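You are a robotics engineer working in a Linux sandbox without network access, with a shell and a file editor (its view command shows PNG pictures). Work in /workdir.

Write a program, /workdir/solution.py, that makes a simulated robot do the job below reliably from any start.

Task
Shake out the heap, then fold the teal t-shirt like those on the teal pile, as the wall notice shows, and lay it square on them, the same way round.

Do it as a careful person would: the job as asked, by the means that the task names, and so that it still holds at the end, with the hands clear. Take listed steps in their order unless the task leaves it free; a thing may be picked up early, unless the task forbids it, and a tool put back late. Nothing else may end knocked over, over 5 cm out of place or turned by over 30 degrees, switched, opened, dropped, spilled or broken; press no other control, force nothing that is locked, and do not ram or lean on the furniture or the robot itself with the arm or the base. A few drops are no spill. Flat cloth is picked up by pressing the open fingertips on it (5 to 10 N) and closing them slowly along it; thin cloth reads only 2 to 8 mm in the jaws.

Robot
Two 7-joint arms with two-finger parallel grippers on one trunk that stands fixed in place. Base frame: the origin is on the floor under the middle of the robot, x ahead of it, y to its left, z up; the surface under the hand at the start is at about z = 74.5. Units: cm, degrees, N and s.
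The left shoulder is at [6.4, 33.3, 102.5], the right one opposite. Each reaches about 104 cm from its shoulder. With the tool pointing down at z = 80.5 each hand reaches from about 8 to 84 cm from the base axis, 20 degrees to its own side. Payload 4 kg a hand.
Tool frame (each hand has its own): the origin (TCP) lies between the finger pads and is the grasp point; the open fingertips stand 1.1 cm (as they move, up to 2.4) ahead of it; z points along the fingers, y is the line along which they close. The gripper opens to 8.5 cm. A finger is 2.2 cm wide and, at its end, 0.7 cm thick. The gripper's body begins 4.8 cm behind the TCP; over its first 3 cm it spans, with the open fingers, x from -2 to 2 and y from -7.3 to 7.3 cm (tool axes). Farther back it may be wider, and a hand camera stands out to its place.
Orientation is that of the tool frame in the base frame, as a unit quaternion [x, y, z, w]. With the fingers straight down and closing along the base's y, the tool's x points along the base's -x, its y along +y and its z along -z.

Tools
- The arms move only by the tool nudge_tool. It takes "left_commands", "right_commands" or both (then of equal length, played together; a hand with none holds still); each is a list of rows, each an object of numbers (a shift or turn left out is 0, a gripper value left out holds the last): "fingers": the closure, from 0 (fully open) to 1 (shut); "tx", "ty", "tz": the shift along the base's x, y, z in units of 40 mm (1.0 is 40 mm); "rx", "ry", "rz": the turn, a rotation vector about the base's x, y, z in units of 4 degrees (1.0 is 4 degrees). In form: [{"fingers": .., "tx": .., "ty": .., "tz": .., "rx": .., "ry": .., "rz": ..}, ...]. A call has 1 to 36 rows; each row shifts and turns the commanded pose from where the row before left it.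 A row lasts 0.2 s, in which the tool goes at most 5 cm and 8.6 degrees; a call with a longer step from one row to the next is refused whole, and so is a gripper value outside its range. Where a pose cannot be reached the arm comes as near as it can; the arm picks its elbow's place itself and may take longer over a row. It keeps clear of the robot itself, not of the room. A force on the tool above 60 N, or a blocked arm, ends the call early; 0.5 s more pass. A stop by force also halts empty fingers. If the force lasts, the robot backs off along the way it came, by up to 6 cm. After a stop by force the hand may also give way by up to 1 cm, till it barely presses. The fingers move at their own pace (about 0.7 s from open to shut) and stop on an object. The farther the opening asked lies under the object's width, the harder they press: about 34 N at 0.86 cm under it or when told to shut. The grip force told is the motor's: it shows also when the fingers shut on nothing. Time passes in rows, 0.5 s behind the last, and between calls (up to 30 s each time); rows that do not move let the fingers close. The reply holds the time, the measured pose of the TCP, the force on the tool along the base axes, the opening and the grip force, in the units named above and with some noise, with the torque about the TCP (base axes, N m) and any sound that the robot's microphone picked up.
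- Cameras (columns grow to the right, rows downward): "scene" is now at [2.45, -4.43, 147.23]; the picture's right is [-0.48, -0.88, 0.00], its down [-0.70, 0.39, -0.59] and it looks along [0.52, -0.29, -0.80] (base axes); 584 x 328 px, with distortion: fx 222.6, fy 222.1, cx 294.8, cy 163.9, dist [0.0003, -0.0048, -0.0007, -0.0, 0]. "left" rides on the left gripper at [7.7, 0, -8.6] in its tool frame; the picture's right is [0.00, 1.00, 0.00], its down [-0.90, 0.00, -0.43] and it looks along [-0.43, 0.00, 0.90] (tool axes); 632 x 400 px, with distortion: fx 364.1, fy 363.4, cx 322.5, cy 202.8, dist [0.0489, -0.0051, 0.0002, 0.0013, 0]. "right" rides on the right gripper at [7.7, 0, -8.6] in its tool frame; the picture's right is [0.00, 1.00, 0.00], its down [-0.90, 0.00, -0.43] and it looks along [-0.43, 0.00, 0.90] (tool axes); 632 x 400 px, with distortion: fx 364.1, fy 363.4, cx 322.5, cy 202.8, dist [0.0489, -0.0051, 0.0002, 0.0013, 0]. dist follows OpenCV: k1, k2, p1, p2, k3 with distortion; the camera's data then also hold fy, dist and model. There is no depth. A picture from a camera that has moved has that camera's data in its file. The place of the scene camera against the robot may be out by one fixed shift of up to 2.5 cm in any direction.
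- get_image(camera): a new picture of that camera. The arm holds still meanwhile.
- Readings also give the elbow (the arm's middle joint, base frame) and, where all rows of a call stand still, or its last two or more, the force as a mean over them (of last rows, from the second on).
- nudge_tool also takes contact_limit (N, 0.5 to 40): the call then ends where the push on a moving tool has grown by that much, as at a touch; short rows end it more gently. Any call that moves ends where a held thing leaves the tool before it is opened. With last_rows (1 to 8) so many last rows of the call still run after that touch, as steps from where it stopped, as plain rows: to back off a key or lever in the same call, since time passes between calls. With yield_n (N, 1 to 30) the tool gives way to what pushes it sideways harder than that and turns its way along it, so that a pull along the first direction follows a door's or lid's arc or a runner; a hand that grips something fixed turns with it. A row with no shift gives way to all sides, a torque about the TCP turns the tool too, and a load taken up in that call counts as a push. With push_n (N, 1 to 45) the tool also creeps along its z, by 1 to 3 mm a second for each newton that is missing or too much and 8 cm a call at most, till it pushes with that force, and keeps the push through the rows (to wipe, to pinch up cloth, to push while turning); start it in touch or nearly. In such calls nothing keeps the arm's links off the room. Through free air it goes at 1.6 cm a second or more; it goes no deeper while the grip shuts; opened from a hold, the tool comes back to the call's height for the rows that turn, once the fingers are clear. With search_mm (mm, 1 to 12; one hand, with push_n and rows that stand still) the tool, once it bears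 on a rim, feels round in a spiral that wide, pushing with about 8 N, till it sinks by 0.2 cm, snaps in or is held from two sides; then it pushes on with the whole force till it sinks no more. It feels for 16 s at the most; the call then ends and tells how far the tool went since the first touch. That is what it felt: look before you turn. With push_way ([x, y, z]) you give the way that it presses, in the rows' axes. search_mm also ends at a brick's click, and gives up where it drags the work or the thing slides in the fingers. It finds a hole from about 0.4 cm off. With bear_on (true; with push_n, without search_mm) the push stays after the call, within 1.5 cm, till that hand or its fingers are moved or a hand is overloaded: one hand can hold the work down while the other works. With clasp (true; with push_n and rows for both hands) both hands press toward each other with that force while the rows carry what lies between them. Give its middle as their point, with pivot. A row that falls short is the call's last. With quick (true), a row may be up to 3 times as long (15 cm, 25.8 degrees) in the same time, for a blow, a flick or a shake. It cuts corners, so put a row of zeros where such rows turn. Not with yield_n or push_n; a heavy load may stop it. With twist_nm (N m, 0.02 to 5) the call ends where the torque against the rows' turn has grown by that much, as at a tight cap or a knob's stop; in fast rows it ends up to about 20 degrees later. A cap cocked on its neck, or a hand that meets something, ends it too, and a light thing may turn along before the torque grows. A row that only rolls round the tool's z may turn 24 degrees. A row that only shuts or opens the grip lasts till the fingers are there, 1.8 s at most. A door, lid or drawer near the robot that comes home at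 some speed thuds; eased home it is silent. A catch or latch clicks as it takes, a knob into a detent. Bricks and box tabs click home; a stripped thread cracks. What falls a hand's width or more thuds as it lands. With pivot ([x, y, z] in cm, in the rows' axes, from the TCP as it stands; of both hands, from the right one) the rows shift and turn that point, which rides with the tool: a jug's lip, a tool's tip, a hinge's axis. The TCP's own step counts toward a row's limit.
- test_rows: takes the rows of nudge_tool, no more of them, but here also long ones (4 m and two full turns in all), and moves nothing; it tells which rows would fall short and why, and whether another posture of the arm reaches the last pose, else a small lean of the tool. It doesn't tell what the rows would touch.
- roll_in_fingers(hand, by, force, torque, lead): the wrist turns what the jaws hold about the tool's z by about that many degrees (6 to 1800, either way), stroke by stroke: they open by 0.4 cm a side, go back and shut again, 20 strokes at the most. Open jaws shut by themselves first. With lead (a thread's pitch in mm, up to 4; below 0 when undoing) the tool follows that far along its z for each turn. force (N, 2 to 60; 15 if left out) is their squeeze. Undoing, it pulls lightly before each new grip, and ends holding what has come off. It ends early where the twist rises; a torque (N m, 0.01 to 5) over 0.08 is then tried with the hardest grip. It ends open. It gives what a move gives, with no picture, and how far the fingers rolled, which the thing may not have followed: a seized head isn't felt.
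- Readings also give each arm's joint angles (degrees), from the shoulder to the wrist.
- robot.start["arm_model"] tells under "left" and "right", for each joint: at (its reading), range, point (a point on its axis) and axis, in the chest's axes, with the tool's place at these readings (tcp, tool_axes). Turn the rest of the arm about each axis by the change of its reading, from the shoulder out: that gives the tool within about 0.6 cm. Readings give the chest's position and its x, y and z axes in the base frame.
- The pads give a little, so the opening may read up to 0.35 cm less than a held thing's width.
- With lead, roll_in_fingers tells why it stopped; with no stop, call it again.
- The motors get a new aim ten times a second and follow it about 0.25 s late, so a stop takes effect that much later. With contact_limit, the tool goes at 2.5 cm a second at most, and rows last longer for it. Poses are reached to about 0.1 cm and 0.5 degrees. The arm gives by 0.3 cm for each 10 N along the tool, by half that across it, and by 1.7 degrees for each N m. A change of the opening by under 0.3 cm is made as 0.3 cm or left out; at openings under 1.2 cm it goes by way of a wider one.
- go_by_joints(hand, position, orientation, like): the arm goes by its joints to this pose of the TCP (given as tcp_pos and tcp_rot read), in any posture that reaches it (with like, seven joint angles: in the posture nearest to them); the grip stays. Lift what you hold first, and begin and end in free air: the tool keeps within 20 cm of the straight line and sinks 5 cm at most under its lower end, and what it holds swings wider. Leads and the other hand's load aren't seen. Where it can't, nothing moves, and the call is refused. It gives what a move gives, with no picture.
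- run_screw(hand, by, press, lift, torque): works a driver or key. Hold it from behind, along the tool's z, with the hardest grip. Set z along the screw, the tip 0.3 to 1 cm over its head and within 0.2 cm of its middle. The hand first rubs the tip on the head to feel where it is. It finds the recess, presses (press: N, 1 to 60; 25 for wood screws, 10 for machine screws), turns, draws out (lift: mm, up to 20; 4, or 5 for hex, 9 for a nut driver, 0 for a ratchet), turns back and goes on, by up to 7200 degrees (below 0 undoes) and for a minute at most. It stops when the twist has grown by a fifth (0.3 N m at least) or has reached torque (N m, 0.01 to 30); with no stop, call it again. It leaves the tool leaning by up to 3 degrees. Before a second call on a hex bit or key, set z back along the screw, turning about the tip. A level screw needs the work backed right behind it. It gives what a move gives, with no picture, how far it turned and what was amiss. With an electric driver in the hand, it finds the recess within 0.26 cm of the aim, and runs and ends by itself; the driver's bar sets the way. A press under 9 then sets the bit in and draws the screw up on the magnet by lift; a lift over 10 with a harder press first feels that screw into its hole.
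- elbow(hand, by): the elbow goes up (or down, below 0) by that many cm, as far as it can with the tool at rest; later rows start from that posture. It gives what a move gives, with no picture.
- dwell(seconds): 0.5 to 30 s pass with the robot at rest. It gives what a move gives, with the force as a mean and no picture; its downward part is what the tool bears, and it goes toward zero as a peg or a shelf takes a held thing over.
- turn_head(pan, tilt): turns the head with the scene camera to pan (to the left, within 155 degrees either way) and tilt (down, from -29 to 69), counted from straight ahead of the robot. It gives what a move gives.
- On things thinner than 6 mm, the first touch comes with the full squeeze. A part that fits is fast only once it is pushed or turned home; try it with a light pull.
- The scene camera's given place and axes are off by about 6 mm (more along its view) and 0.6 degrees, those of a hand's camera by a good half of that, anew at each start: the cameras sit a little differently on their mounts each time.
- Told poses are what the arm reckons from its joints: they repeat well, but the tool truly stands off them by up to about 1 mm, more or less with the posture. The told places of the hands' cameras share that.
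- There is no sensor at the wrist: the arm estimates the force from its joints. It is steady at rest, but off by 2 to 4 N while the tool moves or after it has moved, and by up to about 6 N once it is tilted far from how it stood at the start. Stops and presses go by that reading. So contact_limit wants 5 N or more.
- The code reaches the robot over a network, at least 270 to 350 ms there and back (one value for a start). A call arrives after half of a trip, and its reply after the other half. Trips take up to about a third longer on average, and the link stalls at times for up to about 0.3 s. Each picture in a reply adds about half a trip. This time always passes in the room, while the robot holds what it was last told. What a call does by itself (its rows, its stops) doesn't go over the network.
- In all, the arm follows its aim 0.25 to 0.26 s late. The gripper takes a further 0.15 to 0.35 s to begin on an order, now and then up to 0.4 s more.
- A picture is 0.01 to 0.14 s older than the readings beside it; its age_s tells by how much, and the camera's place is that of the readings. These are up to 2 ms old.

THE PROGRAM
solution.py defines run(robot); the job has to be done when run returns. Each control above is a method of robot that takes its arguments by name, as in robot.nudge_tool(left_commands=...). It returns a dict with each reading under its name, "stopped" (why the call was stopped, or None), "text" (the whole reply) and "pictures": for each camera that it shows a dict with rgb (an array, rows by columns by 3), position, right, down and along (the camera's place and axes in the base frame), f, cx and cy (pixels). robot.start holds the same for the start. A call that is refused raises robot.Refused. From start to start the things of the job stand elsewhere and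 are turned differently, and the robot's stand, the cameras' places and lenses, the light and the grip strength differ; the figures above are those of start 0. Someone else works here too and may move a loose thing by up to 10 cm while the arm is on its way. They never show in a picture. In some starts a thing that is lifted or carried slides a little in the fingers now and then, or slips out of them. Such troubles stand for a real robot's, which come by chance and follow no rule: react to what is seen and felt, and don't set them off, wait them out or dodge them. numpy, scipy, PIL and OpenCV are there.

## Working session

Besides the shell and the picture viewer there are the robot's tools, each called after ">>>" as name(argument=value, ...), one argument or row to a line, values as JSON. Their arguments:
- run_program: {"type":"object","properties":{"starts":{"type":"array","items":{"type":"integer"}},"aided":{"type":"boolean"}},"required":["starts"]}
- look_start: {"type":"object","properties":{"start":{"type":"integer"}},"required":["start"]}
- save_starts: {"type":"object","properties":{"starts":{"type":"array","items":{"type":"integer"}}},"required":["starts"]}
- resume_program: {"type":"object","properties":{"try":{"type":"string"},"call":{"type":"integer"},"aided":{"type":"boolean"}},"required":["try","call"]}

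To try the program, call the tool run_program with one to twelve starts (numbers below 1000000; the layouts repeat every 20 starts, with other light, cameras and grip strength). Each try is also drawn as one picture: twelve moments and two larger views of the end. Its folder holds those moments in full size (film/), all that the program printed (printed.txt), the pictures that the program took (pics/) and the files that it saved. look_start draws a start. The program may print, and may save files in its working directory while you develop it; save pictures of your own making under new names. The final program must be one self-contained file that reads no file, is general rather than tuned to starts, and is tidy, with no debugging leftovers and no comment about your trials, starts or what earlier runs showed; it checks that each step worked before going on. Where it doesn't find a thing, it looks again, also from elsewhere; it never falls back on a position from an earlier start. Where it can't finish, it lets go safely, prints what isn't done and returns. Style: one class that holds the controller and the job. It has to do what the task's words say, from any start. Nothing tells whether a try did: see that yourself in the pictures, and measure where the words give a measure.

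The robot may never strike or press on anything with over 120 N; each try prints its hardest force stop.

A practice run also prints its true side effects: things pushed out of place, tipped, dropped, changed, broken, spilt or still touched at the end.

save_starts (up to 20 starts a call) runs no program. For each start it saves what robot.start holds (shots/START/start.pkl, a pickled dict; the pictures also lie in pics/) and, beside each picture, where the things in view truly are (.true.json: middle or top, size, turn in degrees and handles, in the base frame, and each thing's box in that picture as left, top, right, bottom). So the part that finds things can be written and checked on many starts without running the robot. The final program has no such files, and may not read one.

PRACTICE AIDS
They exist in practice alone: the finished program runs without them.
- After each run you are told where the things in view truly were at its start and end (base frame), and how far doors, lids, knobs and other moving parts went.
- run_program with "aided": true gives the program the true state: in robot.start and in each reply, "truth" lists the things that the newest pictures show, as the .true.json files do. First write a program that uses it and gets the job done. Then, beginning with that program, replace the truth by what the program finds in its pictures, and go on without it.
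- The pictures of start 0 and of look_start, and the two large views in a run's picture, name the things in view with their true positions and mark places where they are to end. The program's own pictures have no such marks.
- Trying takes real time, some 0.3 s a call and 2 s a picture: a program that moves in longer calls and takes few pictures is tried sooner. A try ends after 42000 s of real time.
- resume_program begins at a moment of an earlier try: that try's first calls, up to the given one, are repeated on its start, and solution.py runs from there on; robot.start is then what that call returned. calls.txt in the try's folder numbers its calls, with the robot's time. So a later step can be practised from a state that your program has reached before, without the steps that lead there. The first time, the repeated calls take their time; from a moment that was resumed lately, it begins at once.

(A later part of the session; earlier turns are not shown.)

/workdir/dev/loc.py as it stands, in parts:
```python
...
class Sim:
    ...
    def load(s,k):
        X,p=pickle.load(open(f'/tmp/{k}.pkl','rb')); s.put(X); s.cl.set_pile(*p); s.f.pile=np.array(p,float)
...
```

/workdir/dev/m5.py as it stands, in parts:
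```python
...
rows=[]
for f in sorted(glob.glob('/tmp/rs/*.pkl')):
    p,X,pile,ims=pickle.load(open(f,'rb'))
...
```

```bash
cd /workdir/dev; cat dry2.py script.py par.sh z1.py; cat t1.py t2.py hm.py
```

```text
"""dry2.py START [end.json]: kinematic run of solution.py with drawn pictures"""
import sys,os,json,importlib.util
sys.path.insert(0,'/workdir/dev'); os.environ['DRY']='1'; os.environ['START']=sys.argv[1]
from mock import *
import cv2
sp=importlib.util.spec_from_file_location('sol','/workdir/solution.py'); x=importlib.util.module_from_spec(sp); sp.loader.exec_module(x)
class M(Mock):
    things={}
    def nudge_tool(s,**k):
        r=Mock.nudge_tool(s,**k); r['text']+=f"clear {s.clear} j6 {np.round(s.j6)} dq {s.dq:.0f}"*bool(s.clear[0]<14 or s.j6[0]<9 or s.dq>22 or s.j6[1]>112); return r
    def rep(s):
        r=Mock.rep(s)
        for h in s.arm:
            c,Rm,_,_=s.arm[h].fk(s.q[h]); z=c[2]-74.5+(2.4-x.fingertip_retreat(s.gap[h]))*Rm[2,2]-1.1*abs(Rm[2,0])-(s.gap[h]/2+.7)*abs(Rm[2,1]); r[h+'_ft_force']=np.array([0,0,max(0,-24*z)])
        return r
    def elbow(s,hand,by):
        c,Rm,_,_=s.arm[hand].fk(s.q[hand]); s.q[hand]=s.arm[hand].ik(c,Rm,s.q[hand],n=150,up=.5)[0]; s.t+=2; return s.rep()
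    def get_image(s,camera):
        p=dict(s.start['pictures'][camera]); s.t+=.4
        if camera!='scene':
            c,Rm,_,_=s.arm[camera].fk(s.q[camera]); p.update(position=c+Rm@[7.7,0,-8.6],right=Rm@[0,1,0],down=Rm@[-.903,0,-.43],along=Rm@[-.43,0,.903])
        im=np.full(p['rgb'].shape,(150,160,158),np.uint8)
        for poly,z in s.things.values():
            P=x.outline(np.r_[poly,poly[:1]])[0]; cv2.fillPoly(im,[(np.stack(x.project(p,np.c_[P,0*P[:,0]+z]),1).clip(-3e3,3e3)*8).astype(np.int32)],(40,110,115),shift=3)
        p['rgb']=im; return {'pictures':{camera:p}}
m=M(int(sys.argv[1]))
if len(sys.argv)>2:
    st=json.load(open(sys.argv[2]))
    for h in ('left','right'): m.q[h]=np.array(st[h+'_joint angles'],float); m.gap[h]=st[h+'_finger_gap']
    m.start={**m.start,**m.rep(),'pictures':m.start['pictures']}
def slab(F,w=28.6,h=37.2): return x.place(F,np.array([(-1,-1),(1,-1),(1,1),(-1,1)])*[w/2,h/2])
half=np.array([x.HEM,x.PIT,x.CUFF,x.TIP,x.SLEEVE_TOP,x.SHOULDER_END,x.NECK]); SHIRT=np.r_[half,[(0,64.5)],half[::-1]*[-1,1]]
def after(name,f):
    if hasattr(x.ShirtFolder,name):
        o=getattr(x.ShirtFolder,name)
        def w(c,*a,**k): r=o(c,*a,**k); f(c,*a); return r
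        w.__name__=name; setattr(x.ShirtFolder,name,w)
m.things['pile']=slab(eval(os.environ.get('PILE','(65.7,76.2,-4)'))),3.3
after('push_pile',lambda c,g:m.things.update(pile=(slab(g),3.3)))
if os.path.exists('/workdir/dev/script.py'): exec(open('/workdir/dev/script.py').read())
os.makedirs('/tmp/dry',exist_ok=True); os.chdir('/tmp/dry'); x.run(m)
src=open('/workdir/solution.py').read()
def put(P,z=.5): m.things['shirt']=(np.array(P,float),z)
A=int(sys.argv[1]) in (0,3,5,6,8,9,11,12,15,18,19)
blob=np.array([(-11,73)])+13*x.unit(np.arange(0,360,30)); tip=np.array((.3,63) if A else (-24,85.)); d=x.unit(x.bearing(tip-(-11,73))+90)
hull=cv2.convexHull(blob.astype(np.float32))[:,0]
if len(sys.argv)<=2:
    put(hull,1); m.things['lobe']=(np.array([(-11,73)+4*d,tip+(tip-(-11,73))*.2+3*d,tip+(tip-(-11,73))*.2-3*d,(-11,73)-4*d]),1)
else: put(slab((-9.3,69,-6),30.5,35.2),1.)
def f(c): m.things.pop('lobe',None); put([(-36,62),(-20,56),(20,60),(28,64),(20,68),(-20,74)],1)
after('hang_and_shake',f)
def f(c):
    corner,tip=c.poses[x.L][:2],c.poses[x.R][:2]; turn=x.bearing(tip-corner)-x.bearing(np.add(x.TIP,x.HEM))
    F=np.r_[corner-x.place([0,0,turn],[2.5-x.HEM[0],3]),turn]; print('diag',F); put(x.place(F,SHIRT))
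after('spread_by_the_ends',f)
after('lay_to_the_right',lambda c,*a:put(x.place([-3,51.5,-6],SHIRT)))
after('fold_left_side',lambda c,*a:put(x.place(x.LAID-[0,float(os.environ.get('DV',3)),0],np.c_[np.maximum(SHIRT[:,0],-14.3),SHIRT[:,1]])))
after('fold_right_side',lambda c,*a:put(x.place(x.LAID-[0,float(os.environ.get('DV',3)),0],np.c_[np.clip(SHIRT[:,0],-14.3,13.8),SHIRT[:,1]])))
after('fold_hem',lambda c:put(slab((-11.5,65.5,-1),28.4,37.3),1.))
after('slide_package',lambda c:put(slab(x.PACKAGE,28.4,37.3),1.))
after('turn_over',lambda c,*a:m.things.pop('shirt',0))
FAIL=os.environ.get('FAIL')
if FAIL:
    name,nth=FAIL.split(':'); cnt=[0]; nt=M.nudge_tool
    def bad(s,**k):
        r=nt(s,**k); f=sys._getframe(); names=[]
        while f: names.append(f.f_code.co_name); f=f.f_back
        if name in names:
            cnt[0]+=1
            if cnt[0]==int(nth): r['stopped']='test'; r['text']='stopped in row 3: test'
        return r
    M.nudge_tool=bad
    def heap(c):
        if c.stacked: return
        m.things['shirt']=(hull+(-14,0),1); m.things['lobe']=(np.array([(-25,73)+4*d,tip+(tip-(-11,73))*.2+3*d-(14,0),tip+(tip-(-11,73))*.2-3*d-(14,0),(-25,73)-4*d]),1)
    after('let_go',heap)
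#!/bin/bash
# par.sh script : runs script 1 and script 2, stacks o1/o2
export OMP_NUM_THREADS=1 OPENBLAS_NUM_THREADS=1; s=$1; shift; rm -f o1.png o2.png
python3 $s 1 "$@" > /tmp/p1.txt 2>&1 & python3 $s 2 "$@" > /tmp/p2.txt 2>&1; wait; tail -n 40 /tmp/p1.txt /tmp/p2.txt
python3 -c "
import cv2,numpy as np
a=[i for i in (cv2.imread(f'o{k}.png') for k in (1,2)) if i is not None]; w=max(i.shape[1] for i in a)
cv2.imwrite('o.png',np.vstack([np.pad(i,((0,0),(0,w-i.shape[1]),(0,0))) for i in a]))"
from loc import *
def zfold(S,tag,top,near,far,ends,rise=(2,5),film=False):
    x=S.x; f=S.f; L,R=x.L,x.R; pose=x.pose
    found=f.find_side(-1,x.OPENED); g=dict(found.grips)
    if top: g[R]=x.sleeve_top(found.arm,-1)
    span=f.take_side(found,g); u,v=-12,56.5
    P=x.abreast([pose((u+p[0],v),*p[1:]) for p in near],[pose((u+p[0],0),*p[1:]) for p in far],span)
    if film:
        for i in range(len(near)):
            f.go({h:P[h][i] for h in P}); f.play(); S.snap(f'{tag}{i}',el=50)
    else: f.go(P); f.play()
    e=x.abreast([pose((u+ends[0],v+.3),2,90,15)],[pose((u+ends[1],0),2.8,98,40)],span-.3)
    f.go({h:x.arc(f.poses[h],e[h][0],r) for h,r in zip((L,R),rise)},step=3.5); f.release((L,R),0,stroke=4.5,gap=2.2); f.play()
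    X=S.cl.X.astype(float); a,b=S.at((0,0),(0,64))[:,:2]; F=np.r_[a,x.bearing(b-a)-90]; Q=x.within(F,X[:,:2])
    w=[round(-Q[np.abs(Q[:,1]-y)<2.5,0].min(),1) for y in (4,18,32,46,57)]
    print(tag,'frame',F,'len',np.linalg.norm(b-a).round(1),'left',w,'right',Q[:,0].max().round(1),'top',X[:,2].max().round(1),'corner',Q[[S.cl.near(25,0),S.cl.near(-25,0)]].ravel(),flush=True); S.snap(tag)
N0=[(2,25,80,30),(16,52,72,50),(27,60,60,58),(26.5,46,60,52),(-9,9,85,20),(-19.5,3.5,90,20)]
F0=[(-6,34,100,45),(19,67,92,65),(43,75,85,70),(29.5,60,88,55),(-11,21,100,45),(-28.5,12,112,50)]
F1=[(-4,29,100,45),(19,61,92,65),(40,68,85,70),(27,53,88,55),(-11,14,100,45),(-24,6,112,50)]
if __name__=='__main__':
    k=int(sys.argv[1]); ims=[]
    for Lb in {1:(1.3,1.7),2:(1.5,1.9)}[k]:
        S=Sim(Lb=Lb); S.flat(2.5,52,3,up=False); print('Lb',Lb)
        ims+=branch(S,[lambda:zfold(S,'old',0,N0,F0,(-11,2)),lambda:zfold(S,'tip',0,N0,F0,(-7,7)),lambda:zfold(S,'top',1,N0,F1,(-7,1))])
    RD.sheet(ims,6,f'o{k}.png')
"""t1.py FILTER runs: top views of the looks; FILTER = step, or after:step"""
from st import *
def looks(run):
    fs=sorted(f for f in glob.glob(f'/workdir/runs/{run}/pics/*.png') if not os.path.basename(f).startswith('000'))
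    out=[];k=0;step=prev=None;cur=None
    for l in open(f'/workdir/runs/{run}/log.txt'):
        if l.startswith('== '): prev=step; step=l.split()[1]; cur=None
        elif re.match(r'#\d+ pic',l):
            if k>=len(fs): break
            n=os.path.basename(fs[k])[:-4];k+=1
            if cur is None: cur=types.SimpleNamespace(step=step,prev=prev,pics=[],fits=[],truth=None,grips=[],run=run,call=int(l[1:].split()[0])); out.append(cur)
            cur.pics.append(n)
            if ' shirt ' in l: cur.truth=np.array(eval(l.split(' shirt ')[1].split(' neck')[0]))
        elif l.startswith(('   fit','   box','   fold_line')):
            if out: out[-1].fits.append(l.strip()); cur=None
        elif l.startswith('   grips'):
            if out and not out[-1].grips: out[-1].grips+= [g[1] for g in eval(l[9:])]
            cur=None
        elif 'pinch' in l or 'push' in l: cur=None
    return out
if __name__=='__main__':
    flt=sys.argv[1]; ims=[]
    for r in sys.argv[2:]:
        r=os.path.basename(r.rstrip('/'))
        for g in looks(r):
            if flt in (g.step,f'after:{g.prev}'):
                F=frames(g); pts=[]
                if g.step=='find_side' and len(F)>=2:
                    side=1 if g.prev=='fold_left_side' else -1; pts=[x.place(F[0],x.flank(side)[0])[::2],x.place(F[1],x.sleeve(side)[0])[::2]]
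                if g.truth is not None: pts.append(g.truth[:,:2])
                ims.append(draw(view(g),eval(os.environ.get('BOX','(-48,42,40,121)')),pts,sc=float(os.environ.get('SC',1)),label=f"{r[9:]}#{g.call} "+' '.join(f.split()[-1] for f in g.fits[:3])))
    sheet(ims[int(os.environ.get('A',0)):int(os.environ.get('B',20))],int(os.environ.get('C',5))); print(len(ims))
"""t2.py run:call ... : top views of the looks that begin at (or just after) these calls"""
from t1 import *
def get(spec):
    r,c=spec.split(':'); r=r if '_' in r else f'028_start{r}'
    return next(g for g in looks(r) if g.call>=int(c))
if __name__=='__main__':
    ims=[]
    for s in sys.argv[1:]:
        g=get(s); ims.append(draw(view(g,float(os.environ.get('H',.4))),eval(os.environ.get('BOX','(-48,42,40,121)')),[g.truth[:,:2]] if g.truth is not None and os.environ.get('T') else [],sc=float(os.environ.get('SC',1)),label=f"{g.run[9:]}#{g.call} {g.prev}"))
    sheet(ims,int(os.environ.get('C',4)))
from st import *
from scipy import ndimage as nd
def heights(P,frame,lo=0,hi=11,half=(20,23),px=6):
    a,b=np.meshgrid(np.arange(-half[0],half[0],1/px),np.arange(half[1],-half[1],-1/px)); uv=x.place(frame,np.dstack([a,b]))
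    G=[]
    for p in P:
        g=np.log(p['rgb'].astype(np.float32).sum(2)+10); g=cv2.GaussianBlur(g,(0,0),.7)-cv2.GaussianBlur(g,(0,0),4); G.append(g)
    zs=np.arange(lo,hi,.15); C=[]
    bl=lambda z:cv2.GaussianBlur(z,(0,0),px*.7)
    for z in zs:
        W=[]
        for p,g in zip(P,G):
            c,r=(t.astype(np.float32) for t in x.project(p,np.dstack([uv,0*a+z]))); W.append(cv2.remap(g,c,r,cv2.INTER_LINEAR))
        s=0;n=0
        for i in range(len(W)):
            for j in range(i):
                s=s+bl(W[i]*W[j])/np.sqrt(bl(W[i]**2)*bl(W[j]**2)+1e-10); n+=1
        C.append(s/n)
    C=np.array(C); C=nd.gaussian_filter(C,(1,2,2)); H=nd.median_filter(zs[C.argmax(0)],7)
    c,r=(t.astype(np.float32) for t in x.project(P[0],np.dstack([uv,nd.gaussian_filter(H,3)]))); rgb=cv2.remap(P[0]['rgb'],c,r,cv2.INTER_LINEAR)
    return H,(255*(rgb/255)**.75).astype(np.uint8),C.max(0)
def show(H,rgb,base,half=(20,23),px=6,label=''):
    im=cv2.applyColorMap(np.clip((H-base)/6*255,0,255).astype(np.uint8),cv2.COLORMAP_JET)[...,::-1].copy()
    for i in range(20,H.shape[0],30):
        for j in range(12,H.shape[1]-15,27): cv2.putText(im,f'{H[i,j+8]-base:.1f}',(j,i+3),0,.3,(0,0,0))
    for m in (im,rgb): cv2.rectangle(m,(int((half[0]-14.3)*px),int((half[1]-18.6)*px)),(int((half[0]+14.3)*px),int((half[1]+18.6)*px)),(255,255,255))
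    cv2.putText(rgb,label,(3,12),0,.45,(200,0,0))
    return [cv2.resize(m,None,fx=1.5,fy=1.5,interpolation=cv2.INTER_CUBIC) for m in (rgb,im)]
if __name__=='__main__':
    ims=[]
    for r in sys.argv[1:]:
        g=[g for g in groups(r) if g.step=='check_stack'][-1]
        L=open(f'/workdir/runs/{r}/log.txt').read(); L=L[:L.rindex('== check_stack')]+L[L.rindex('== check_stack'):].split('== return')[0]
        fr=np.array(re.findall(r' pile \[([^\]]*)\]',L)[-1].split(),float)
        H,rgb,q=heights([pic(r,n) for n in g.pics if 'right' in n][:3],fr); ims+=show(H,rgb,3.9,label=r)
    sheet(ims,4)
```

```bash
cd /workdir/dev; sed -i 's#/tmp/rs/#/tmp/rs2/#' m5.py; OMP_NUM_THREADS=1 python3 m5.py 2>&1 | cut -c1-190; python3 -c "
import pickle,numpy as np
rows=pickle.load(open('/tmp/rows.pkl','rb'))
for ry in (24,31.5):
    r=[q for q in rows if abs(q[1]['Ry']-ry)<1]
    print(ry,len(r),{k:(round(float(np.mean([q[2][k] for q in r])),2),round(float(np.std([q[2][k] for q in r])),2)) for k in r[0][2]})
"; cat fl3.py
```

```text
/workdir/dev/m5.py:15: RuntimeWarning: invalid value encountered in divide
  K=list(rows[0][1]); A=np.array([[r[1][k] for k in K]+[int(r[0][0])] for r in rows]); K.append('cfg'); Z=(A-A.mean(0))/(A.max(0)-A.min(0))
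36         skew    top  early     rr   roll    ang     Ry    end     Lx    Ry2     Lz    gap   bite     Lb    cfg
Traceback (most recent call last):
  File "/workdir/dev/m5.py", line 18, in <module>
    y=np.array([r[2][m] for r in rows]); c=np.linalg.lstsq(np.c_[Z,0*y+1],y,rcond=None)[0]; res=y-np.c_[Z,0*y+1]@c
                                           ~~~~~~~~~~~~~~~^^^^^^^^^^^^^^^^^^^^^^^^^^^^^
numpy.linalg.LinAlgError: SVD did not converge in Linear Least Squares
 ** On entry to DLASCL parameter number  4 had an illegal value
 ** On entry to DLASCL parameter number  4 had an illegal value
24 18 {'w': (30.96, 1.05), 'h': (35.83, 1.06), 'cx': (3.56, 1.12), 'cy': (-2.32, 0.47), 'an': (5.18, 4.05), 'fill': (0.84, 0.02), 'neck': (-1.62, 1.38), 'shear': (-4.87, 1.8), 'med': (1.65, 0.09), 'p95': (2.79, 0.43), 'mx': (3.63, 0.77)}
31.5 18 {'w': (32.7, 1.75), 'h': (37.48, 0.49), 'cx': (1.34, 0.88), 'cy': (-2.3, 0.34), 'an': (5.09, 0.77), 'fill': (0.85, 0.01), 'neck': (2.81, 0.82), 'shear': (8.15, 1.48), 'med': (1.33, 0.35), 'p95': (3.23, 0.27), 'mx': (3.82, 0.4)}
from fl2 import *
CFG={1:dict(h=1.4,Lb=1.05,dt=6e-4),2:dict(h=1.4,Lb=1.3,dt=4e-4)}
def setup(k,name=None):
    S=Sim(mu_t=.6,mu_c=.8,th=.2,**CFG[k]); S.load(name or f'pp{k}'); S.cl.set_pile(300,0,0); S.r.w.advance(.2); return S
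def rot(ax,deg): return Rot.from_rotvec(np.asarray(ax,float)*np.radians(deg)).as_matrix()
def axes(x,F,closing,scoop=0,pitch=0):
    """jaws close along F-azimuth closing; tips lean by scoop that way and by pitch to its left"""
    a=F[2]+closing; y=np.r_[x.unit(a),0]; z=np.array([0,0,-1.]); A=np.c_[np.cross(y,z),y,z]; n=np.r_[x.unit(a+90),0]
    return rot(n,-scoop)@rot(y,pitch)@A
def grab(S,F,G,base=0):
    """G: {i:(x,y,closing,gap,scoop,pitch)} in frame F"""
    x=S.x; W=S.r.w; st={}
    for i,(a,b,cl,gap,sc,pi) in G.items():
        A=axes(x,F,cl,sc,pi); tips=np.r_[x.place(F,[a,b]),base]+x.fingertip_retreat(gap)*A[:,2]; tips[:2]+=.8*np.clip(4*A[2,0],-1,1)*A[:2,0]; tips[2]+=1.1*abs(A[2,0])+(gap/2+.7)*abs(A[2,1])
        h=W.h[i]; h.drop(); h.gap=h.aim=gap; h.R=A; h.p=tips-2.4*A[:,2]-[0,0,.4]; h.aim=0; st[i]=tips,A
    W.advance(1.2); return st
def carry(S,F,st,K,speed=4,film=0):
    """K: {i:[(x,y,z,rot about F's y, yaw)]} keyframes in frame F"""
    x=S.x; V=np.r_[x.unit(F[2]+90),0]; P={i:np.array([np.r_[x.within(F,st[i][0][:2]),st[i][0][2],0,0]]+[np.r_[k,0,0][:5] for k in K[i]],float) for i in K}
    d=np.max([np.maximum(np.linalg.norm(np.diff(p[:,:3],axis=0),axis=1)/speed,np.abs(np.diff(p[:,3:],axis=0)).max(1)/10) for p in P.values()],0); run=np.r_[0,np.cumsum(d)]; n=int(np.ceil(run[-1]))
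    for j,m in enumerate(np.linspace(0,run[-1],n+1)[1:]):
        Q={i:np.array([np.interp(m,run,c) for c in p.T]) for i,p in P.items()}
        direct(S,{i:[(np.r_[x.place(F,q[:2]),q[2]],rot(V,q[3])@rot([0,0,1],q[4])@st[i][1])] for i,q in Q.items()})
        if film and (j+1)%int(np.ceil(n/film))==0: front(S,str(j))
def drop(S,which=(0,1)):
    S.r.w.advance(.3)
    for i in which: S.r.w.h[i].aim=3
    S.r.w.advance(1.2)
def score(S,fr,tag,base=3.9):
    x=S.x; X=S.cl.X.astype(float); P=x.within(fr,X[:,:2]); (cx,cy),(w,h),an=cv2.minAreaRect(P.astype(np.float32))
    while an>45: an-=90; w,h=h,w
    tid,B,D=RD.raster(np.c_[(P[:,0]+30)*2,(30-P[:,1])*2],250-X[:,2],S.cl.T,120,120); H=(250-D-base)[tid>=0]
    Q=x.within([cx,cy,an],P); n=lambda a,b:Q[S.cl.near(a,b)]
    print(f'{tag:14s} box {w:.1f}x{h:.1f} at {cx:.1f},{cy:.1f} turn {an:.0f} fill {len(H)/4/w/h:.2f} neck {n(0,64)[0]:.1f} hem {n(0,0)} z med {np.median(H):.1f} p95 {np.percentile(H,95):.1f} max {H.max():.1f}',flush=True); close(S,fr,tag,base)
def on_pile(S,dx=30.5,dy=0,turn=0):
    p=np.r_[S.x.place(F,[dx,dy]),F[2]+turn]; S.cl.set_pile(*p); return p
def run(S,J,k,cols=6): RD.sheet(branch(S,J),cols,f'o{k}.png')
def turned(S,deg,to=None):
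    x=S.x; X=S.cl.X.astype(float); G=np.r_[F[:2] if to is None else to,F[2]+deg]; S.put(np.c_[x.place(G,x.within(F,X[:,:2])),X[:,2]])
import signal
def run(S,J,k,cols=6,limit=100):
    def lim(j):
        def g():
            def late(*a): raise TimeoutError
            signal.signal(signal.SIGALRM,late); signal.alarm(limit); t=time.time(); j(); print(f'    {time.time()-t:.0f}s',flush=True)
        return g
    RD.sheet(branch(S,[lim(j) for j in J]),cols,f'o{k}.png')
def frames(S,F,K,speed=4,film=0):
    """K: {i:[(x,y,z,A)]} keyframes incl. the start; A = tool axes"""
    from scipy.spatial.transform import Slerp
    x=S.x; P={i:np.array([k[:3] for k in K[i]],float) for i in K}; Rs={i:Rot.from_matrix([k[3] for k in K[i]]) for i in K}
    d=np.max([np.maximum(np.linalg.norm(np.diff(P[i],axis=0),axis=1)/speed,np.degrees((Rs[i][1:]*Rs[i][:-1].inv()).magnitude())/12) for i in K],0)+1e-6; run=np.r_[0,np.cumsum(d)]; n=int(np.ceil(run[-1])); sl={i:Slerp(run,Rs[i]) for i in K}
    for j,m in enumerate(np.linspace(0,run[-1]-1e-9,n+1)[1:]):
        Q={i:np.array([np.interp(m,run,c) for c in p.T]) for i,p in P.items()}
        direct(S,{i:[(np.r_[x.place(F,q[:2]),q[2]],sl[i](m).as_matrix())] for i,q in Q.items()})
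        if film and (j+1)%int(np.ceil(n/film))==0: front(S,str(j))
PROF=((.1,9),(.27,17),(.6,19),(.8,19),(1,6.8))
def flip(S,tag,Lg=(2.35,4,0,5.5,18,25),Rg=(2.35,23.5,0,5.5,18,25),roll=0,rolls=(.12,.33,.6,.75,1),rr=83,rs=(.1,.27,.6,.8,1),prof=PROF,Lend=(0,0),Rend=(0,0),gap=2.2,lean=(17,28),Lz=0,film=0,post=None,w=28.6):
    """grips: (from left edge, from fold, closing, gap, scoop, pitch)"""
    def j():
        x=S.x; pile=on_pile(S,w/2+14.3+gap); V=np.r_[x.unit(F[2]+90),0]
        st=grab(S,F,{i:(g[0]-w/2,g[1]-18.6,*g[2:]) for i,g in enumerate((Lg,Rg))}); K={}
        for i,(g,de) in enumerate(((Lg,Lend),(Rg,Rend))):
            tips,A=st[i]; a=np.r_[x.within(F,tips[:2]),tips[2]]; e=np.array([w/2+gap+28.6-g[0]+de[0],a[1]+de[1]]); K[i]=[(*a,A)]; p0=x.pose_from(tips,A,90)
            for n,(s,z) in enumerate(prof):
                B=rot(V,rr*rs[n])@A if i else x.attitude(np.r_[0,0,0,p0[3:5]+s*(lean-p0[3:5]),p0[5]-roll*rolls[n]])
                K[i].append((*(a[:2]+s*(e-a[:2])),z+(0 if i else Lz*np.sin(np.pi*s)),B))
        frames(S,F,K,film=film); drop(S); score(S,pile,tag)
        if post: post(pile); score(S,pile,tag+'+')
    return j
```

```bash
cd /workdir/dev; ls -t *.py | head -30; head -c 1500 n0.py; ls n*.py; grep -n "==" ../runs/028_start18/log.txt | head -40
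```

```text
m5.py
m6.py
q1.py
z2.py
z1.py
z0.py
t3.py
t2.py
n1.py
n0.py
t1.py
x28.py
m4.py
mock.py
k1.py
hooks.py
script.py
m3.py
loc.py
m2.py
fl3.py
m1.py
m0.py
m2b.py
fl2.py
render.py
l9.py
fl.py
l8.py
p2.py
"""no-flip studies: collar near"""
from fl3 import *
th=.2
def roll(a,z,at,R0):
    s=a-at; arc=np.pi*R0*.92; t=np.clip(s/arc,0,1)*np.pi; r=R0-z; e=np.maximum(s-arc,0)
    return np.where(s>0,at+r*np.sin(t)-e,a),np.where(s>0,R0-r*np.cos(t),z)
def settle(S,X,T): S.put(X); S.cl.still=0; S.r.w.advance(T); return S.cl.X.astype(float)
def strip(k,u0=-12,v0=49.5,pile=None):
    S=Sim(mu_t=.6,mu_c=.8,th=th,**CFG[k]); S.cl.set_pile(300,0,0)
    X,_=pickle.load(open(f'/tmp/ss{k}.pkl','rb')); X=X.astype(float); c=(X[:,0].max()+X[:,0].min())/2
    X=np.c_[u0-(X[:,0]-c),v0+(X[:,1].max()-X[:,1]),X[:,2]]
    if pile is not None:
        S.cl.set_pile(*pile); d=np.clip((X[:,1]-pile[1]-18.6)/9,0,1); X[:,2]+=3.95*(1-d*d*(3-2*d))
    settle(S,X,.8); return S
def sidev(S,tag):
    X=S.cl.X.astype(float); p=S.cl.pile; S.cl.pile=(300,0,0)
    S.snap(tag,box=(20,122,48,100),sc=2.3,X=np.c_[X[:,1],X[:,2]+52,-X[:,0]+40]); S.cl.pile=p
def go(S,K,speed=4,film=0):
    """K: {i:[poses]}; from the hands' present poses"""
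    x=S.x; W=S.r.w; Z=np.zeros(3); KK={i:[(*(W.h[i].p+2.4*W.h[i].R[:,2]),W.h[i].R)]+[(*p[:3],x.attitude(p)) for p in K[i]] for i in K}
    frames(S,Z,KK,speed)
def now(S,i,near=90): h=S.r.w.h[i]; return S.x.pose_from(h.p+2.4*h.R[:,2],h.R,near)
def over(S,u0=-12,base=0,vf=49.5,inx=2,bite=.6,gap=4,top=23,back=20,end=3,lean=(55,-20),over_=0,film=0,shape=((.45,1.08),(.85,.7))):
    """fold the shoulders over; vf = where the fold is to lie"""
    x=S.x; X=S.cl.X.astype(float); G={}
    for i,sn0.py
n1.py
3:== clear_pile
4:== return_pile
10:== hang_and_shake
22:== spread_by_the_ends
27:== lay_by_a_side
38:== lay_to_the_right
39:== find_side
51:== fold_left_side
57:== find_side
68:== fold_right_side
73:== fold_hem
86:== slide_package
93:== fetch_pile
110:== turn_over
125:== check_stack
133:== return_pile
```

```bash
cd /workdir/dev; python3 hm.py 028_start18 028_start20 028_start26; cp o.png o_hm.png; BOX="(-45,30,42,95)" SC=1.3 C=3 python3 t1.py turn_over ../runs/028_start18 ../runs/028_start20 ../runs/028_start26; python3 -c "
import cv2,numpy as np
a=[cv2.imread('o.png'),cv2.imread('o_hm.png')]; w=max(i.shape[1] for i in a)
cv2.imwrite('o.png',np.vstack([np.pad(i,((0,0),(0,w-i.shape[1]),(0,0))) for i in a]))"
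```

```text
6
```

View /workdir/dev/o.png

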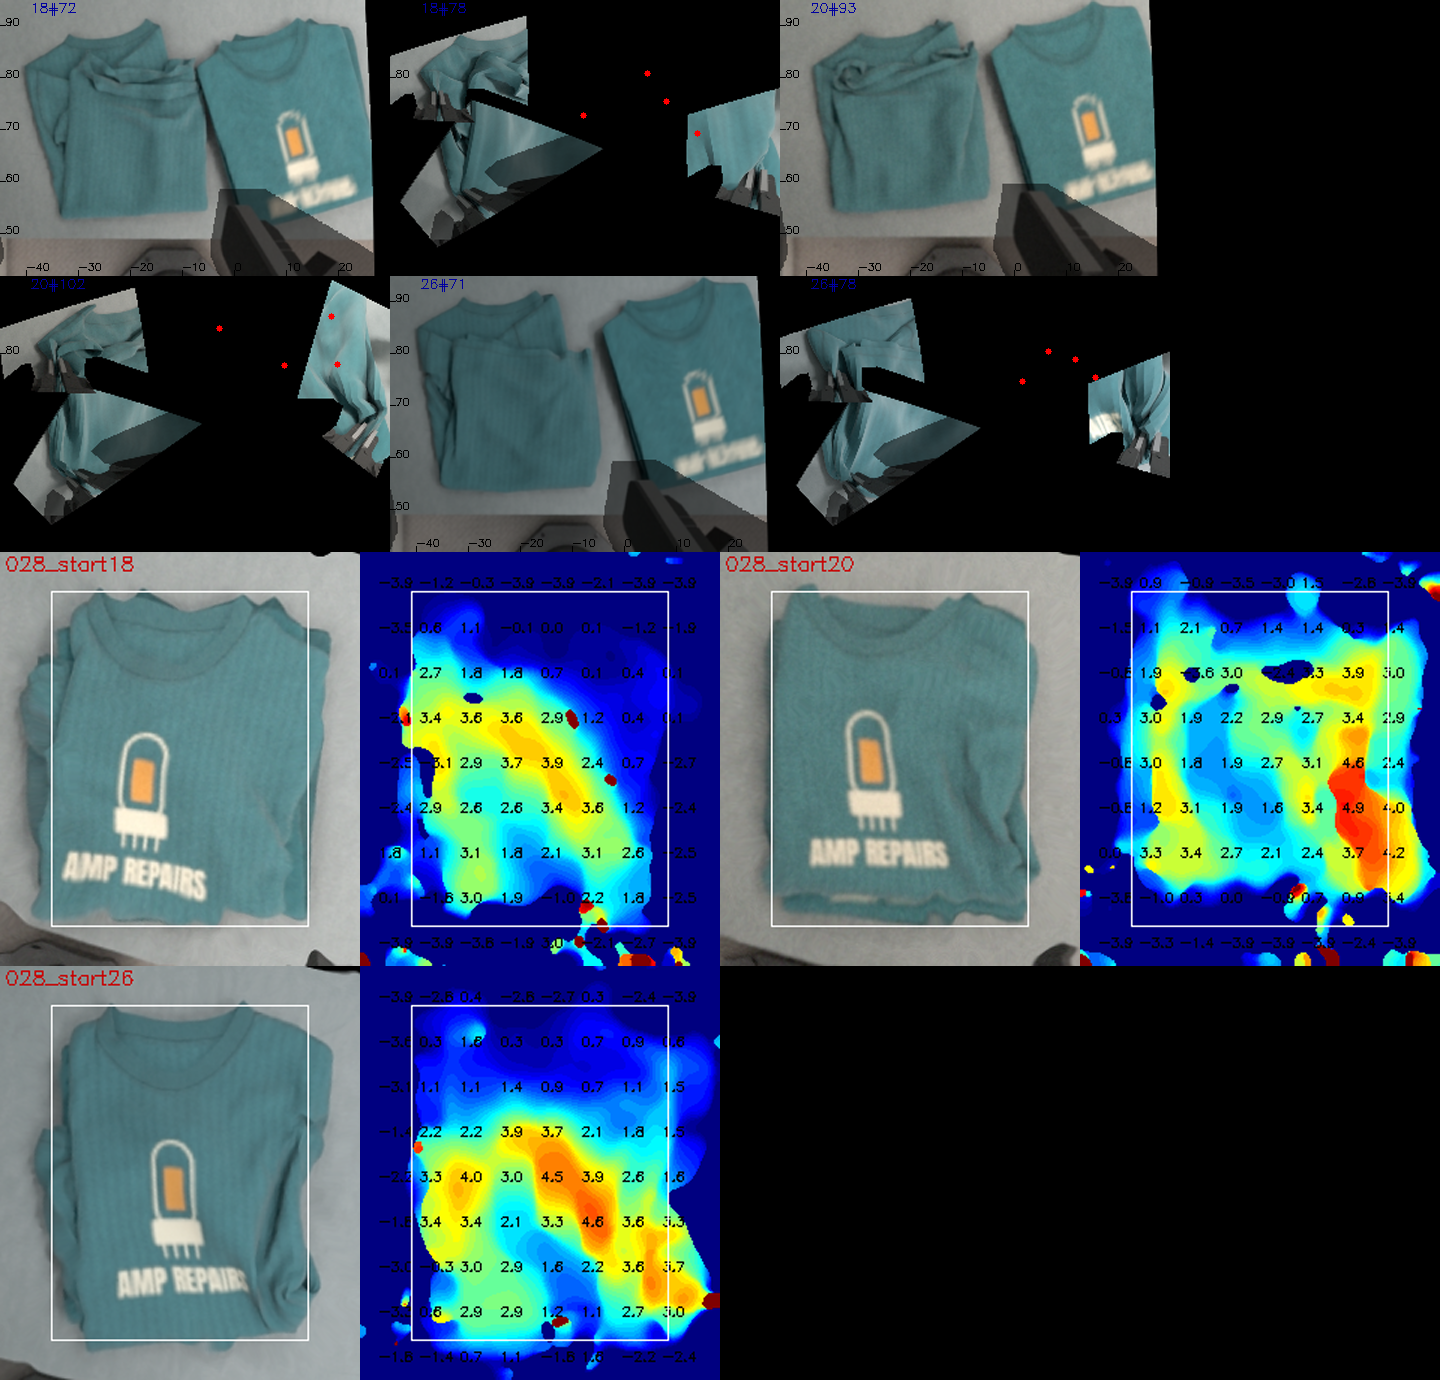

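```bash
cd /workdir/dev; tail -c +1500 n0.py; cat n1.py; sed -n 108,132p ../runs/028_start18/log.txt | cut -c1-260
```

```text
s in enumerate((-1,1)):
        u=u0+s*(13.9-inx); e=X[np.abs(X[:,0]-u)<.8,1].min(); G[i]=(u,e+bite,90,gap,6,0)
    Z=np.zeros(3); st=grab(S,Z,G,base); P=[now(S,i,180) for i in (0,1)]; ve=vf+33.5+over_
    way=[(G[0][1],2.2),(vf-6.5,9),(vf-back,top)]+[(vf-back+a*(ve-vf+back)*.85,b*top) for a,b in shape]+[(ve,end)]
    for n,(v,z) in enumerate(way):
        f=np.clip((v-55)/(ve-55),0,1)
        go(S,{i:[np.r_[G[i][0]+(.3,-.3)[1-i],v,z+base,0,lean[i]*f,P[i][5]]] for i in (0,1)})
        if film and n: sidev(S,str(n))
    drop(S)
    X=S.cl.X.astype(float); return np.array([u0,vf+18,0.])
def drag(S,fr,tag,ys=(-14,5),bite=2.35,gap=2,lift=7,end=5.6,scoop=18,w=28.6):
    x=S.x; X=S.cl.X.astype(float); P=x.within(fr,X[:,:2]); e=P[:,0].max(); pile=np.r_[x.place(fr,[e+gap+14.3,0]),fr[2]]; S.cl.set_pile(*pile); G={}
    for i,y in enumerate(ys): G[i]=(P[np.abs(P[:,1]-y)<1,0].max()-bite,y,180,5.5,scoop,-25)
    grab(S,fr,G); Q=[now(S,i) for i in (0,1)]; d=x.unit(fr[2])*(gap+28.6)
    for s,z in ((0,2),(.12,lift),(.85,lift),(1,end)): go(S,{i:[np.r_[Q[i][:2]+s*d,z,Q[i][3:]]] for i in (0,1)})
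    drop(S); score(S,pile,tag)
if __name__=='__main__':
    k=int(sys.argv[1]); S=strip(k); S.snap('strip',box=(-40,16,44,122),sc=3)
    def a():
        S.snap('strip',box=(-40,16,44,122),sc=3); fr=over(S,film=1); score(S,fr,'C1',0); S.save(f'cc{k}'); drag(S,fr,'drag')
    ims=branch(S,[a]); S=strip(k,pile=(-12,68,0))
    def b():
        S.snap('strip',box=(-40,16,44,122),sc=3); fr=over(S,base=3.9,film=1); score(S,np.array([-12,68,0.]),'C2')
    RD.sheet(ims+branch(S,[b]),10,f'o{k}.png')
"""variant T: turn over by the open end"""
from n0 import *
def pack(k,yf=33.6,skew=0,fr=(0,70,0)):
    S=Sim(mu_t=.6,mu_c=.8,th=th,**CFG[k]); S.cl.set_pile(300,0,0); x=S.x; M=S.cl.M
    X=pickle.load(open(f'/tmp/ss{k}.pkl','rb'))[0].astype(float); y0=X[:,1]-52; y,z=roll(-y0,X[:,2],-yf,X[:,2].max()+1.3); y=-y
    X=settle(S,np.c_[X[:,0]+skew*np.clip((29-y0)/29,0,1),y+30,z],1.2); m=M[:,1]>35; P=X[:,:2]-[(X[m,0].max()+X[m,0].min())/2,(X[:,1].max()+X[:,1].min())/2]
    X=settle(S,np.c_[x.place(np.array(fr,float),P),X[:,2]],.3); print('pack',np.ptp(X[:,:2],axis=0),'hem short of collar',(X[:,1].max()-X[S.cl.near(0,0),1]).round(1),flush=True); return S
def turn(S,tag,inx=2.2,out=.6,gap=7.5,scoop=15,ang=0,end=3,lean=(20,-20),extra=0,film=0,spread=.3,td=0):
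    """in the study the pile lies in line, on the robot's side; the hands do not swing round"""
    x=S.x; X=S.cl.X.astype(float); M=S.cl.M; G={}; Z=np.zeros(3); m=M[:,1]>55; v0=X[:,1].min(); Ln=np.ptp(X[:,1])
    for i,s in enumerate((-1,1)):
        u=s*((s*X[m,0]).max()-inx); e=X[np.abs(X[:,0]-u)<.8,1].max(); d=-90-s*ang; at=np.array([u,e])+(gap/2-out)*x.unit(d); G[i]=(*at,d,gap,scoop,0)
    grab(S,Z,G); P=[now(S,i,180) for i in (0,1)]; W=S.r.w; print('   held',[(len(h.ids),int((M[h.ids,1]<20).sum())) for h in W.h])
    def to(v,z,f=None): go(S,{i:[np.r_[G[i][0]+spread*(2*i-1),v,z,0,P[i][4]*.5 if f is None else -lean[i]*f,P[i][5]]] for i in (0,1)})
    to(G[0][1],3); to(v0+21,20); to(v0+4,34); to(v0+4,41); W.advance(.6)
    if film: sidev(S,'hang'); S.snap('front',box=(-21,21,48,100),sc=3,X=np.c_[S.cl.X[:,0],S.cl.X[:,2]+52,S.cl.X[:,1]])
    # shift the whole scene so that the pile's far edge lies under the fold
    hl=41-S.cl.X[:,2].min(); S.cl.x[1,:S.cl.n]+=45; S.cl.xp[1,:S.cl.n]+=45; S.cl.stamp+=5
    for h in W.h: h.p=h.p+[0,45,0]
    vt=v0+49; pile=np.array([0,vt-16.5+td,180.]); S.cl.set_pile(*pile); ve=pile[1]-18.6+4+(37.2-Ln)/2-extra
    to(vt,3.9+hl+.5); to(vt-1.5,3.9+hl-3)
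    if film: sidev(S,'touch')
    to(vt+(ve-vt)*.55,3.9+hl*.5,.5)
    if film: sidev(S,'half')
    to(ve+2,3.9+end+3,1); to(ve,3.9+end,1)
    if film: sidev(S,'end')
    drop(S); score(S,pile,tag)
if __name__=='__main__':
    k=int(sys.argv[1]); S=pack(k,34.6); S.save(f'tt{k}'); close(S,np.array([0,70,0.]),'pack',0); ims=S.ims
    RD.sheet(ims+branch(S,[lambda:turn(S,'g7.5',film=1),lambda:turn(S,'g6',gap=6),lambda:turn(S,'diag',ang=35,inx=.8,gap=7)]),7,f'o{k}.png')
#70 pic right
   fit find_pile [10.4 72.3 13.1] 0.77
== turn_over
#71[217.2|6197] look<turn_over(7) R[-21.9  65.6  51.1] F[ 1  0 -1] g8.49
#72 pic right
#73[220.9] joints right like[  8.  29. -18.  28.  18. 110. -58.] q[  9.  29. -12.  29.  27. 107. -53.] None
   grips [('l', [-32.1, 56.7], [6.0, 23.0, 142.0]), ('r', [-36.8, 75.9], [14.0, 29.0, 100.0])]
#74[225.3|6226] pinch<turn_over(14) L[-32.3  56.3   9.3] F[ 0  1 -1] g5.55 q37,54,-1,59,-11,45,-37 R[-36.9  76.7   9.2] F[ 1  0 -2] g5.49 q14,74,-30,28,67,87,-66
   ! left hand out of reach, approached as far as the arm can: row 10 (row 10: the arm would meet the other arm; short by 0.9 cm and 2.0 degrees)
#75[226.9|6261] pinch<turn_over(4) L[-32.5  57.2   1. ] F[ 2 -1  4] g5.61 R[-37.1  76.9   1.3] F[0 0 6] g5.55
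#76[228.0|6292] bear<pinch(1) L[-32.8  57.1   0.6] F[ 0 -4  8] g5.77 R[-37.3  76.9   1.1] F[-3  4 12] g5.64
#77[230.6|6463] pinch<turn_over(6) L[-32.   57.3   1.6] F[ 1  1 -1] g0.59 R[-36.2  76.6   1.2] F[2 1 1] g0.37
#78 pic left shirt [[-7.8, 79.1, 0.2], [-25.6, 83.9, 0.6], [-21.3, 75.6, 1.2], [-33.2, 69.4, 2.1]] neck [-23.8  87.4   0.2] open 0.29 top 4.7 pile [ 9.6 71.6 16. ]
#79 pic right
#80[237.3|7044] turn_over<attempt(17) L[21.6 61.8  6. ] F[1 0 1] g0.43 q70,76,-11,31,-6,27,-22 R[22.1 81.5  6.1] F[1 2 1] g0.37 q-118,104,-93,92,51,54,-13
#81 pic left shirt [[-8.0, 72.8, 1.8], [4.4, 80.9, 4.5], [8.1, 75.5, 6.7], [14.1, 69.2, 4.0]] neck [ 4.4 86.3  4.1] open 0.28 top 8.8 pile [10.1 71.5 17. ] [11.8 73.2 13. ]
#82 pic scene
== check_stack
#83[245.1|7328] look<check_stack(25) L[-27.9  38.   15.9] F[ 0  0 -2] g2.23 q39,31,-7,90,4,45,3 R[10.6 66.3 51. ] F[ 1  1 -1] g8.53 q-102,20,-108,68,34,98,-38
#84 pic right shirt [[-8.0, 72.8, 1.8], [4.5, 80.8, 4.5], [8.1, 75.4, 6.8], [14.2, 69.2, 4.0]] neck [ 4.3 86.3  4.1] open 0.29 top 8.4
#85[251.2] joints right like[-47.  -2. -18.  68.  18.  98. -38.] q[-46.  -2. -15.  69.   3.  91. -13.] None
#86[253.6|7356] attempt(4) R[20.2 66.2 39.1] F[1 2 1] g8.53
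#87 pic right shirt [[-8.0, 72.8, 1.8], [4.5, 80.8, 4.5], [8.1, 75.4, 6.8], [14.2, 69.2, 4.0]] neck [ 4.3 86.3  4.1] open 0.29 top 8.4 pile [10.1 71.5 17. ] [11.8 73.2 13. ]
#88[256.8|7366] attempt(5) R[ 0.5 66.2 39. ] F[3 2 0] g8.53
#89 pic right
```

```bash
cd /workdir/dev; sed -n 27,48p ../runs/028_start19/log.txt | cut -c1-200; grep -h "pinch<.*(6)\|pinch<.*(7)" ../runs/028_start*/log.txt | grep -o "pinch<[a-z_]*\|g[0-9.]*" | tr '\n' ' ' | sed 's/pinch</\n/g' | sort | awk '{a[$1]=a[$1]" | "$2" "$3} END{for(k in a) print k,a[k]}' | sed 's/g\([0-9]\)/\1/g' | cut -c1-900
```

```text
#19 pic left shirt [[-32.6, 60.0, 1.7], [-5.4, 69.4, 1.0], [29.4, 61.8, 11.2], [-15.8, 72.3, 0.3]] neck [11.6 62.2  0.2] open 0.26 top 13.5 pile [49.7 75.6  6. ] [48.8 75.9  3. ]
   grips [('l', [-29.8, 61.6], [26.0, 21.0, 39.0])]
#20[52.4|1586] pinch<spread_by_the_ends(11) L[-29.1  62.4   0.5] F[-2 -1  5] g6.57 q26,80,-30,28,-4,59,70
#21[55.2|1741] pinch<spread_by_the_ends(6) L[-28.8  62.3   1.8] F[-3  0 -1] g0.48
== lay_by_a_side
#22[60.5|2015] look<lay_by_a_side(22) L[-34.   59.3  19.2] F[-2  1 -1] g0.41 q42,43,3,74,-6,21,4 R[28.8 69.  20.4] F[ 0 -2  0] g0.41 q-66,10,-1,113,-13,43,26
#23[65.5|2287] look<lay_by_a_side(21) L[-34.  49.   4.] F[-1  0  0] g0.41 q42,50,5,78,-7,32,6 R[-2.  71.9 51. ] F[-1 -1  0] g8.53 q-24,13,-16,53,15,95,-33
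#24 pic right shirt [[-35.6, 45.3, 5.0], [-9.5, 73.3, 0.4], [31.0, 54.9, 0.1], [-17.8, 84.4, 0.5]] neck [17.3 73.4  0.2] open 0.43 top 7.3
   fit lay_by_a_side [-22.9  23.5 -37.7] 0.83
   fit lay_by_a_side [39.5 58.8 76.2] 0.31
   grips [('r', [-13.3, 83.4], [4.0, 9.0, 67.0])]
#25[69.8|2519] pinch<lay_by_a_side(14) R[-13.3  84.2  -0. ] F[-1 -2  8] g5.60 q-14,58,-7,66,19,52,-68
#26[72.0|2631] pinch<lay_by_a_side(6) R[-12.8  84.    1.3] F[ 0 -2  0] g0.92 q-15,57,-7,66,18,53,-67
   ! stopped in row 6 (right hand): the held thing left the tool; the commanded pose is now the measured one
#27[73.0|2688] pinch<lay_by_a_side(1) R[-12.9  84.1   1.9] F[0 0 0] g0.13
#28[75.3|2808] pinch<lay_by_a_side(7) R[-13.1  84.2  -0.4] F[ 1 -3  6] g7.08
#29[77.3|2922] pinch<lay_by_a_side(6) R[-12.8  84.1   1. ] F[ 0 -2 -2] g2.00
#30[80.0|3092] pinch<lay_by_a_side(7) R[-13.   84.1  -1. ] F[ 0 -2  6] g8.55
#31[82.1|3218] pinch<lay_by_a_side(6) R[-12.8  84.2   0.5] F[ 1 -2  0] g3.04
== let_go
#32[86.7|3378] let_go<attempt(11) L[-28.   38.1  16. ] F[0 0 0] g4.52 q45,30,2,90,-3,44,9 R[-12.8  84.2  12. ] F[ 0 -2  0] g4.48 q-15,50,-8,60,16,66,-64
A step went wrong (lay by a side: the fingers did not get hold of the cloth).
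  |  
spread_by_the_ends  | 0.16  | 0.36  | 0.44  | 0.47  | 0.47  | 0.48  | 0.48  | 0.52  | 0.53  | 0.55  | 0.58  | 0.61  | 0.61  | 0.61  | 0.64  | 0.64  | 0.64  | 0.68  | 0.72 
turn_over  | 0.59 0.37 | 0.71 0.67 | 0.83 0.61
lay_by_a_side  | 0.13  | 0.19  | 0.32  | 0.35  | 0.36  | 0.36  | 0.36  | 0.39  | 0.40  | 0.41  | 0.44  | 0.67  | 0.92  | 1.84  | 1.92  | 2.00  | 2.09  | 3.04  | 7.08  | 7.08  | 8.55 
hang_and_shake  | 0.23  | 0.25  | 0.32  | 0.40  | 0.45  | 0.48  | 0.48  | 0.48  | 0.52  | 0.57  | 0.61  | 0.64  | 0.65  | 0.67  | 0.68  | 0.68  | 0.72  | 0.75  | 0.93  | 1.31  | 1.41  | 1.60  | 2.11  | 7.55  | 7.56 
fold_hem  | 0.21 0.27 | 0.37 0.25 | 0.38 0.16
take_side  | 0.00 0.40 | 0.19 0.51 | 0.20  | 0.20 0.45 | 0.20 1.68 | 0.21 0.23 | 0.21 0.39 | 0.23 0.21 | 0.23 0.23 | 0.23 0.23 | 0.23 0.32 | 0.23 0.32 | 0.23 0.39 | 0.23 0.44 | 0.23 0.52 | 0.24 0.31 | 0.24 0.32 | 0.24 0.45 | 0.24 0.64 | 0.24 0.67 | 0.24 0.72 | 0.25 0.25 | 0.25 0.40 | 0.26 0.32 | 0.28 0.25 | 0.28 0.41 | 0.29 0.32 | 0.29 0.40 | 0.29 0.43 | 0.31 0.27 | 0.31 0.37 | 0.32 0.23 | 0.32 0.26 | 0.32 0.29 | 0.32 0.36 | 0.32 0.52 | 0.32 0.53 | 0.33 0.35 | 0.33 0.45 | 0.36 0.24 | 0.36 0.40 | 0.36 0.60 | 0.40 0.55 | 0.40 1.76 | 0.72  | 0.72  | 1.80  | 6.08  | 7.05  | 7.15  | 8.55 
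```

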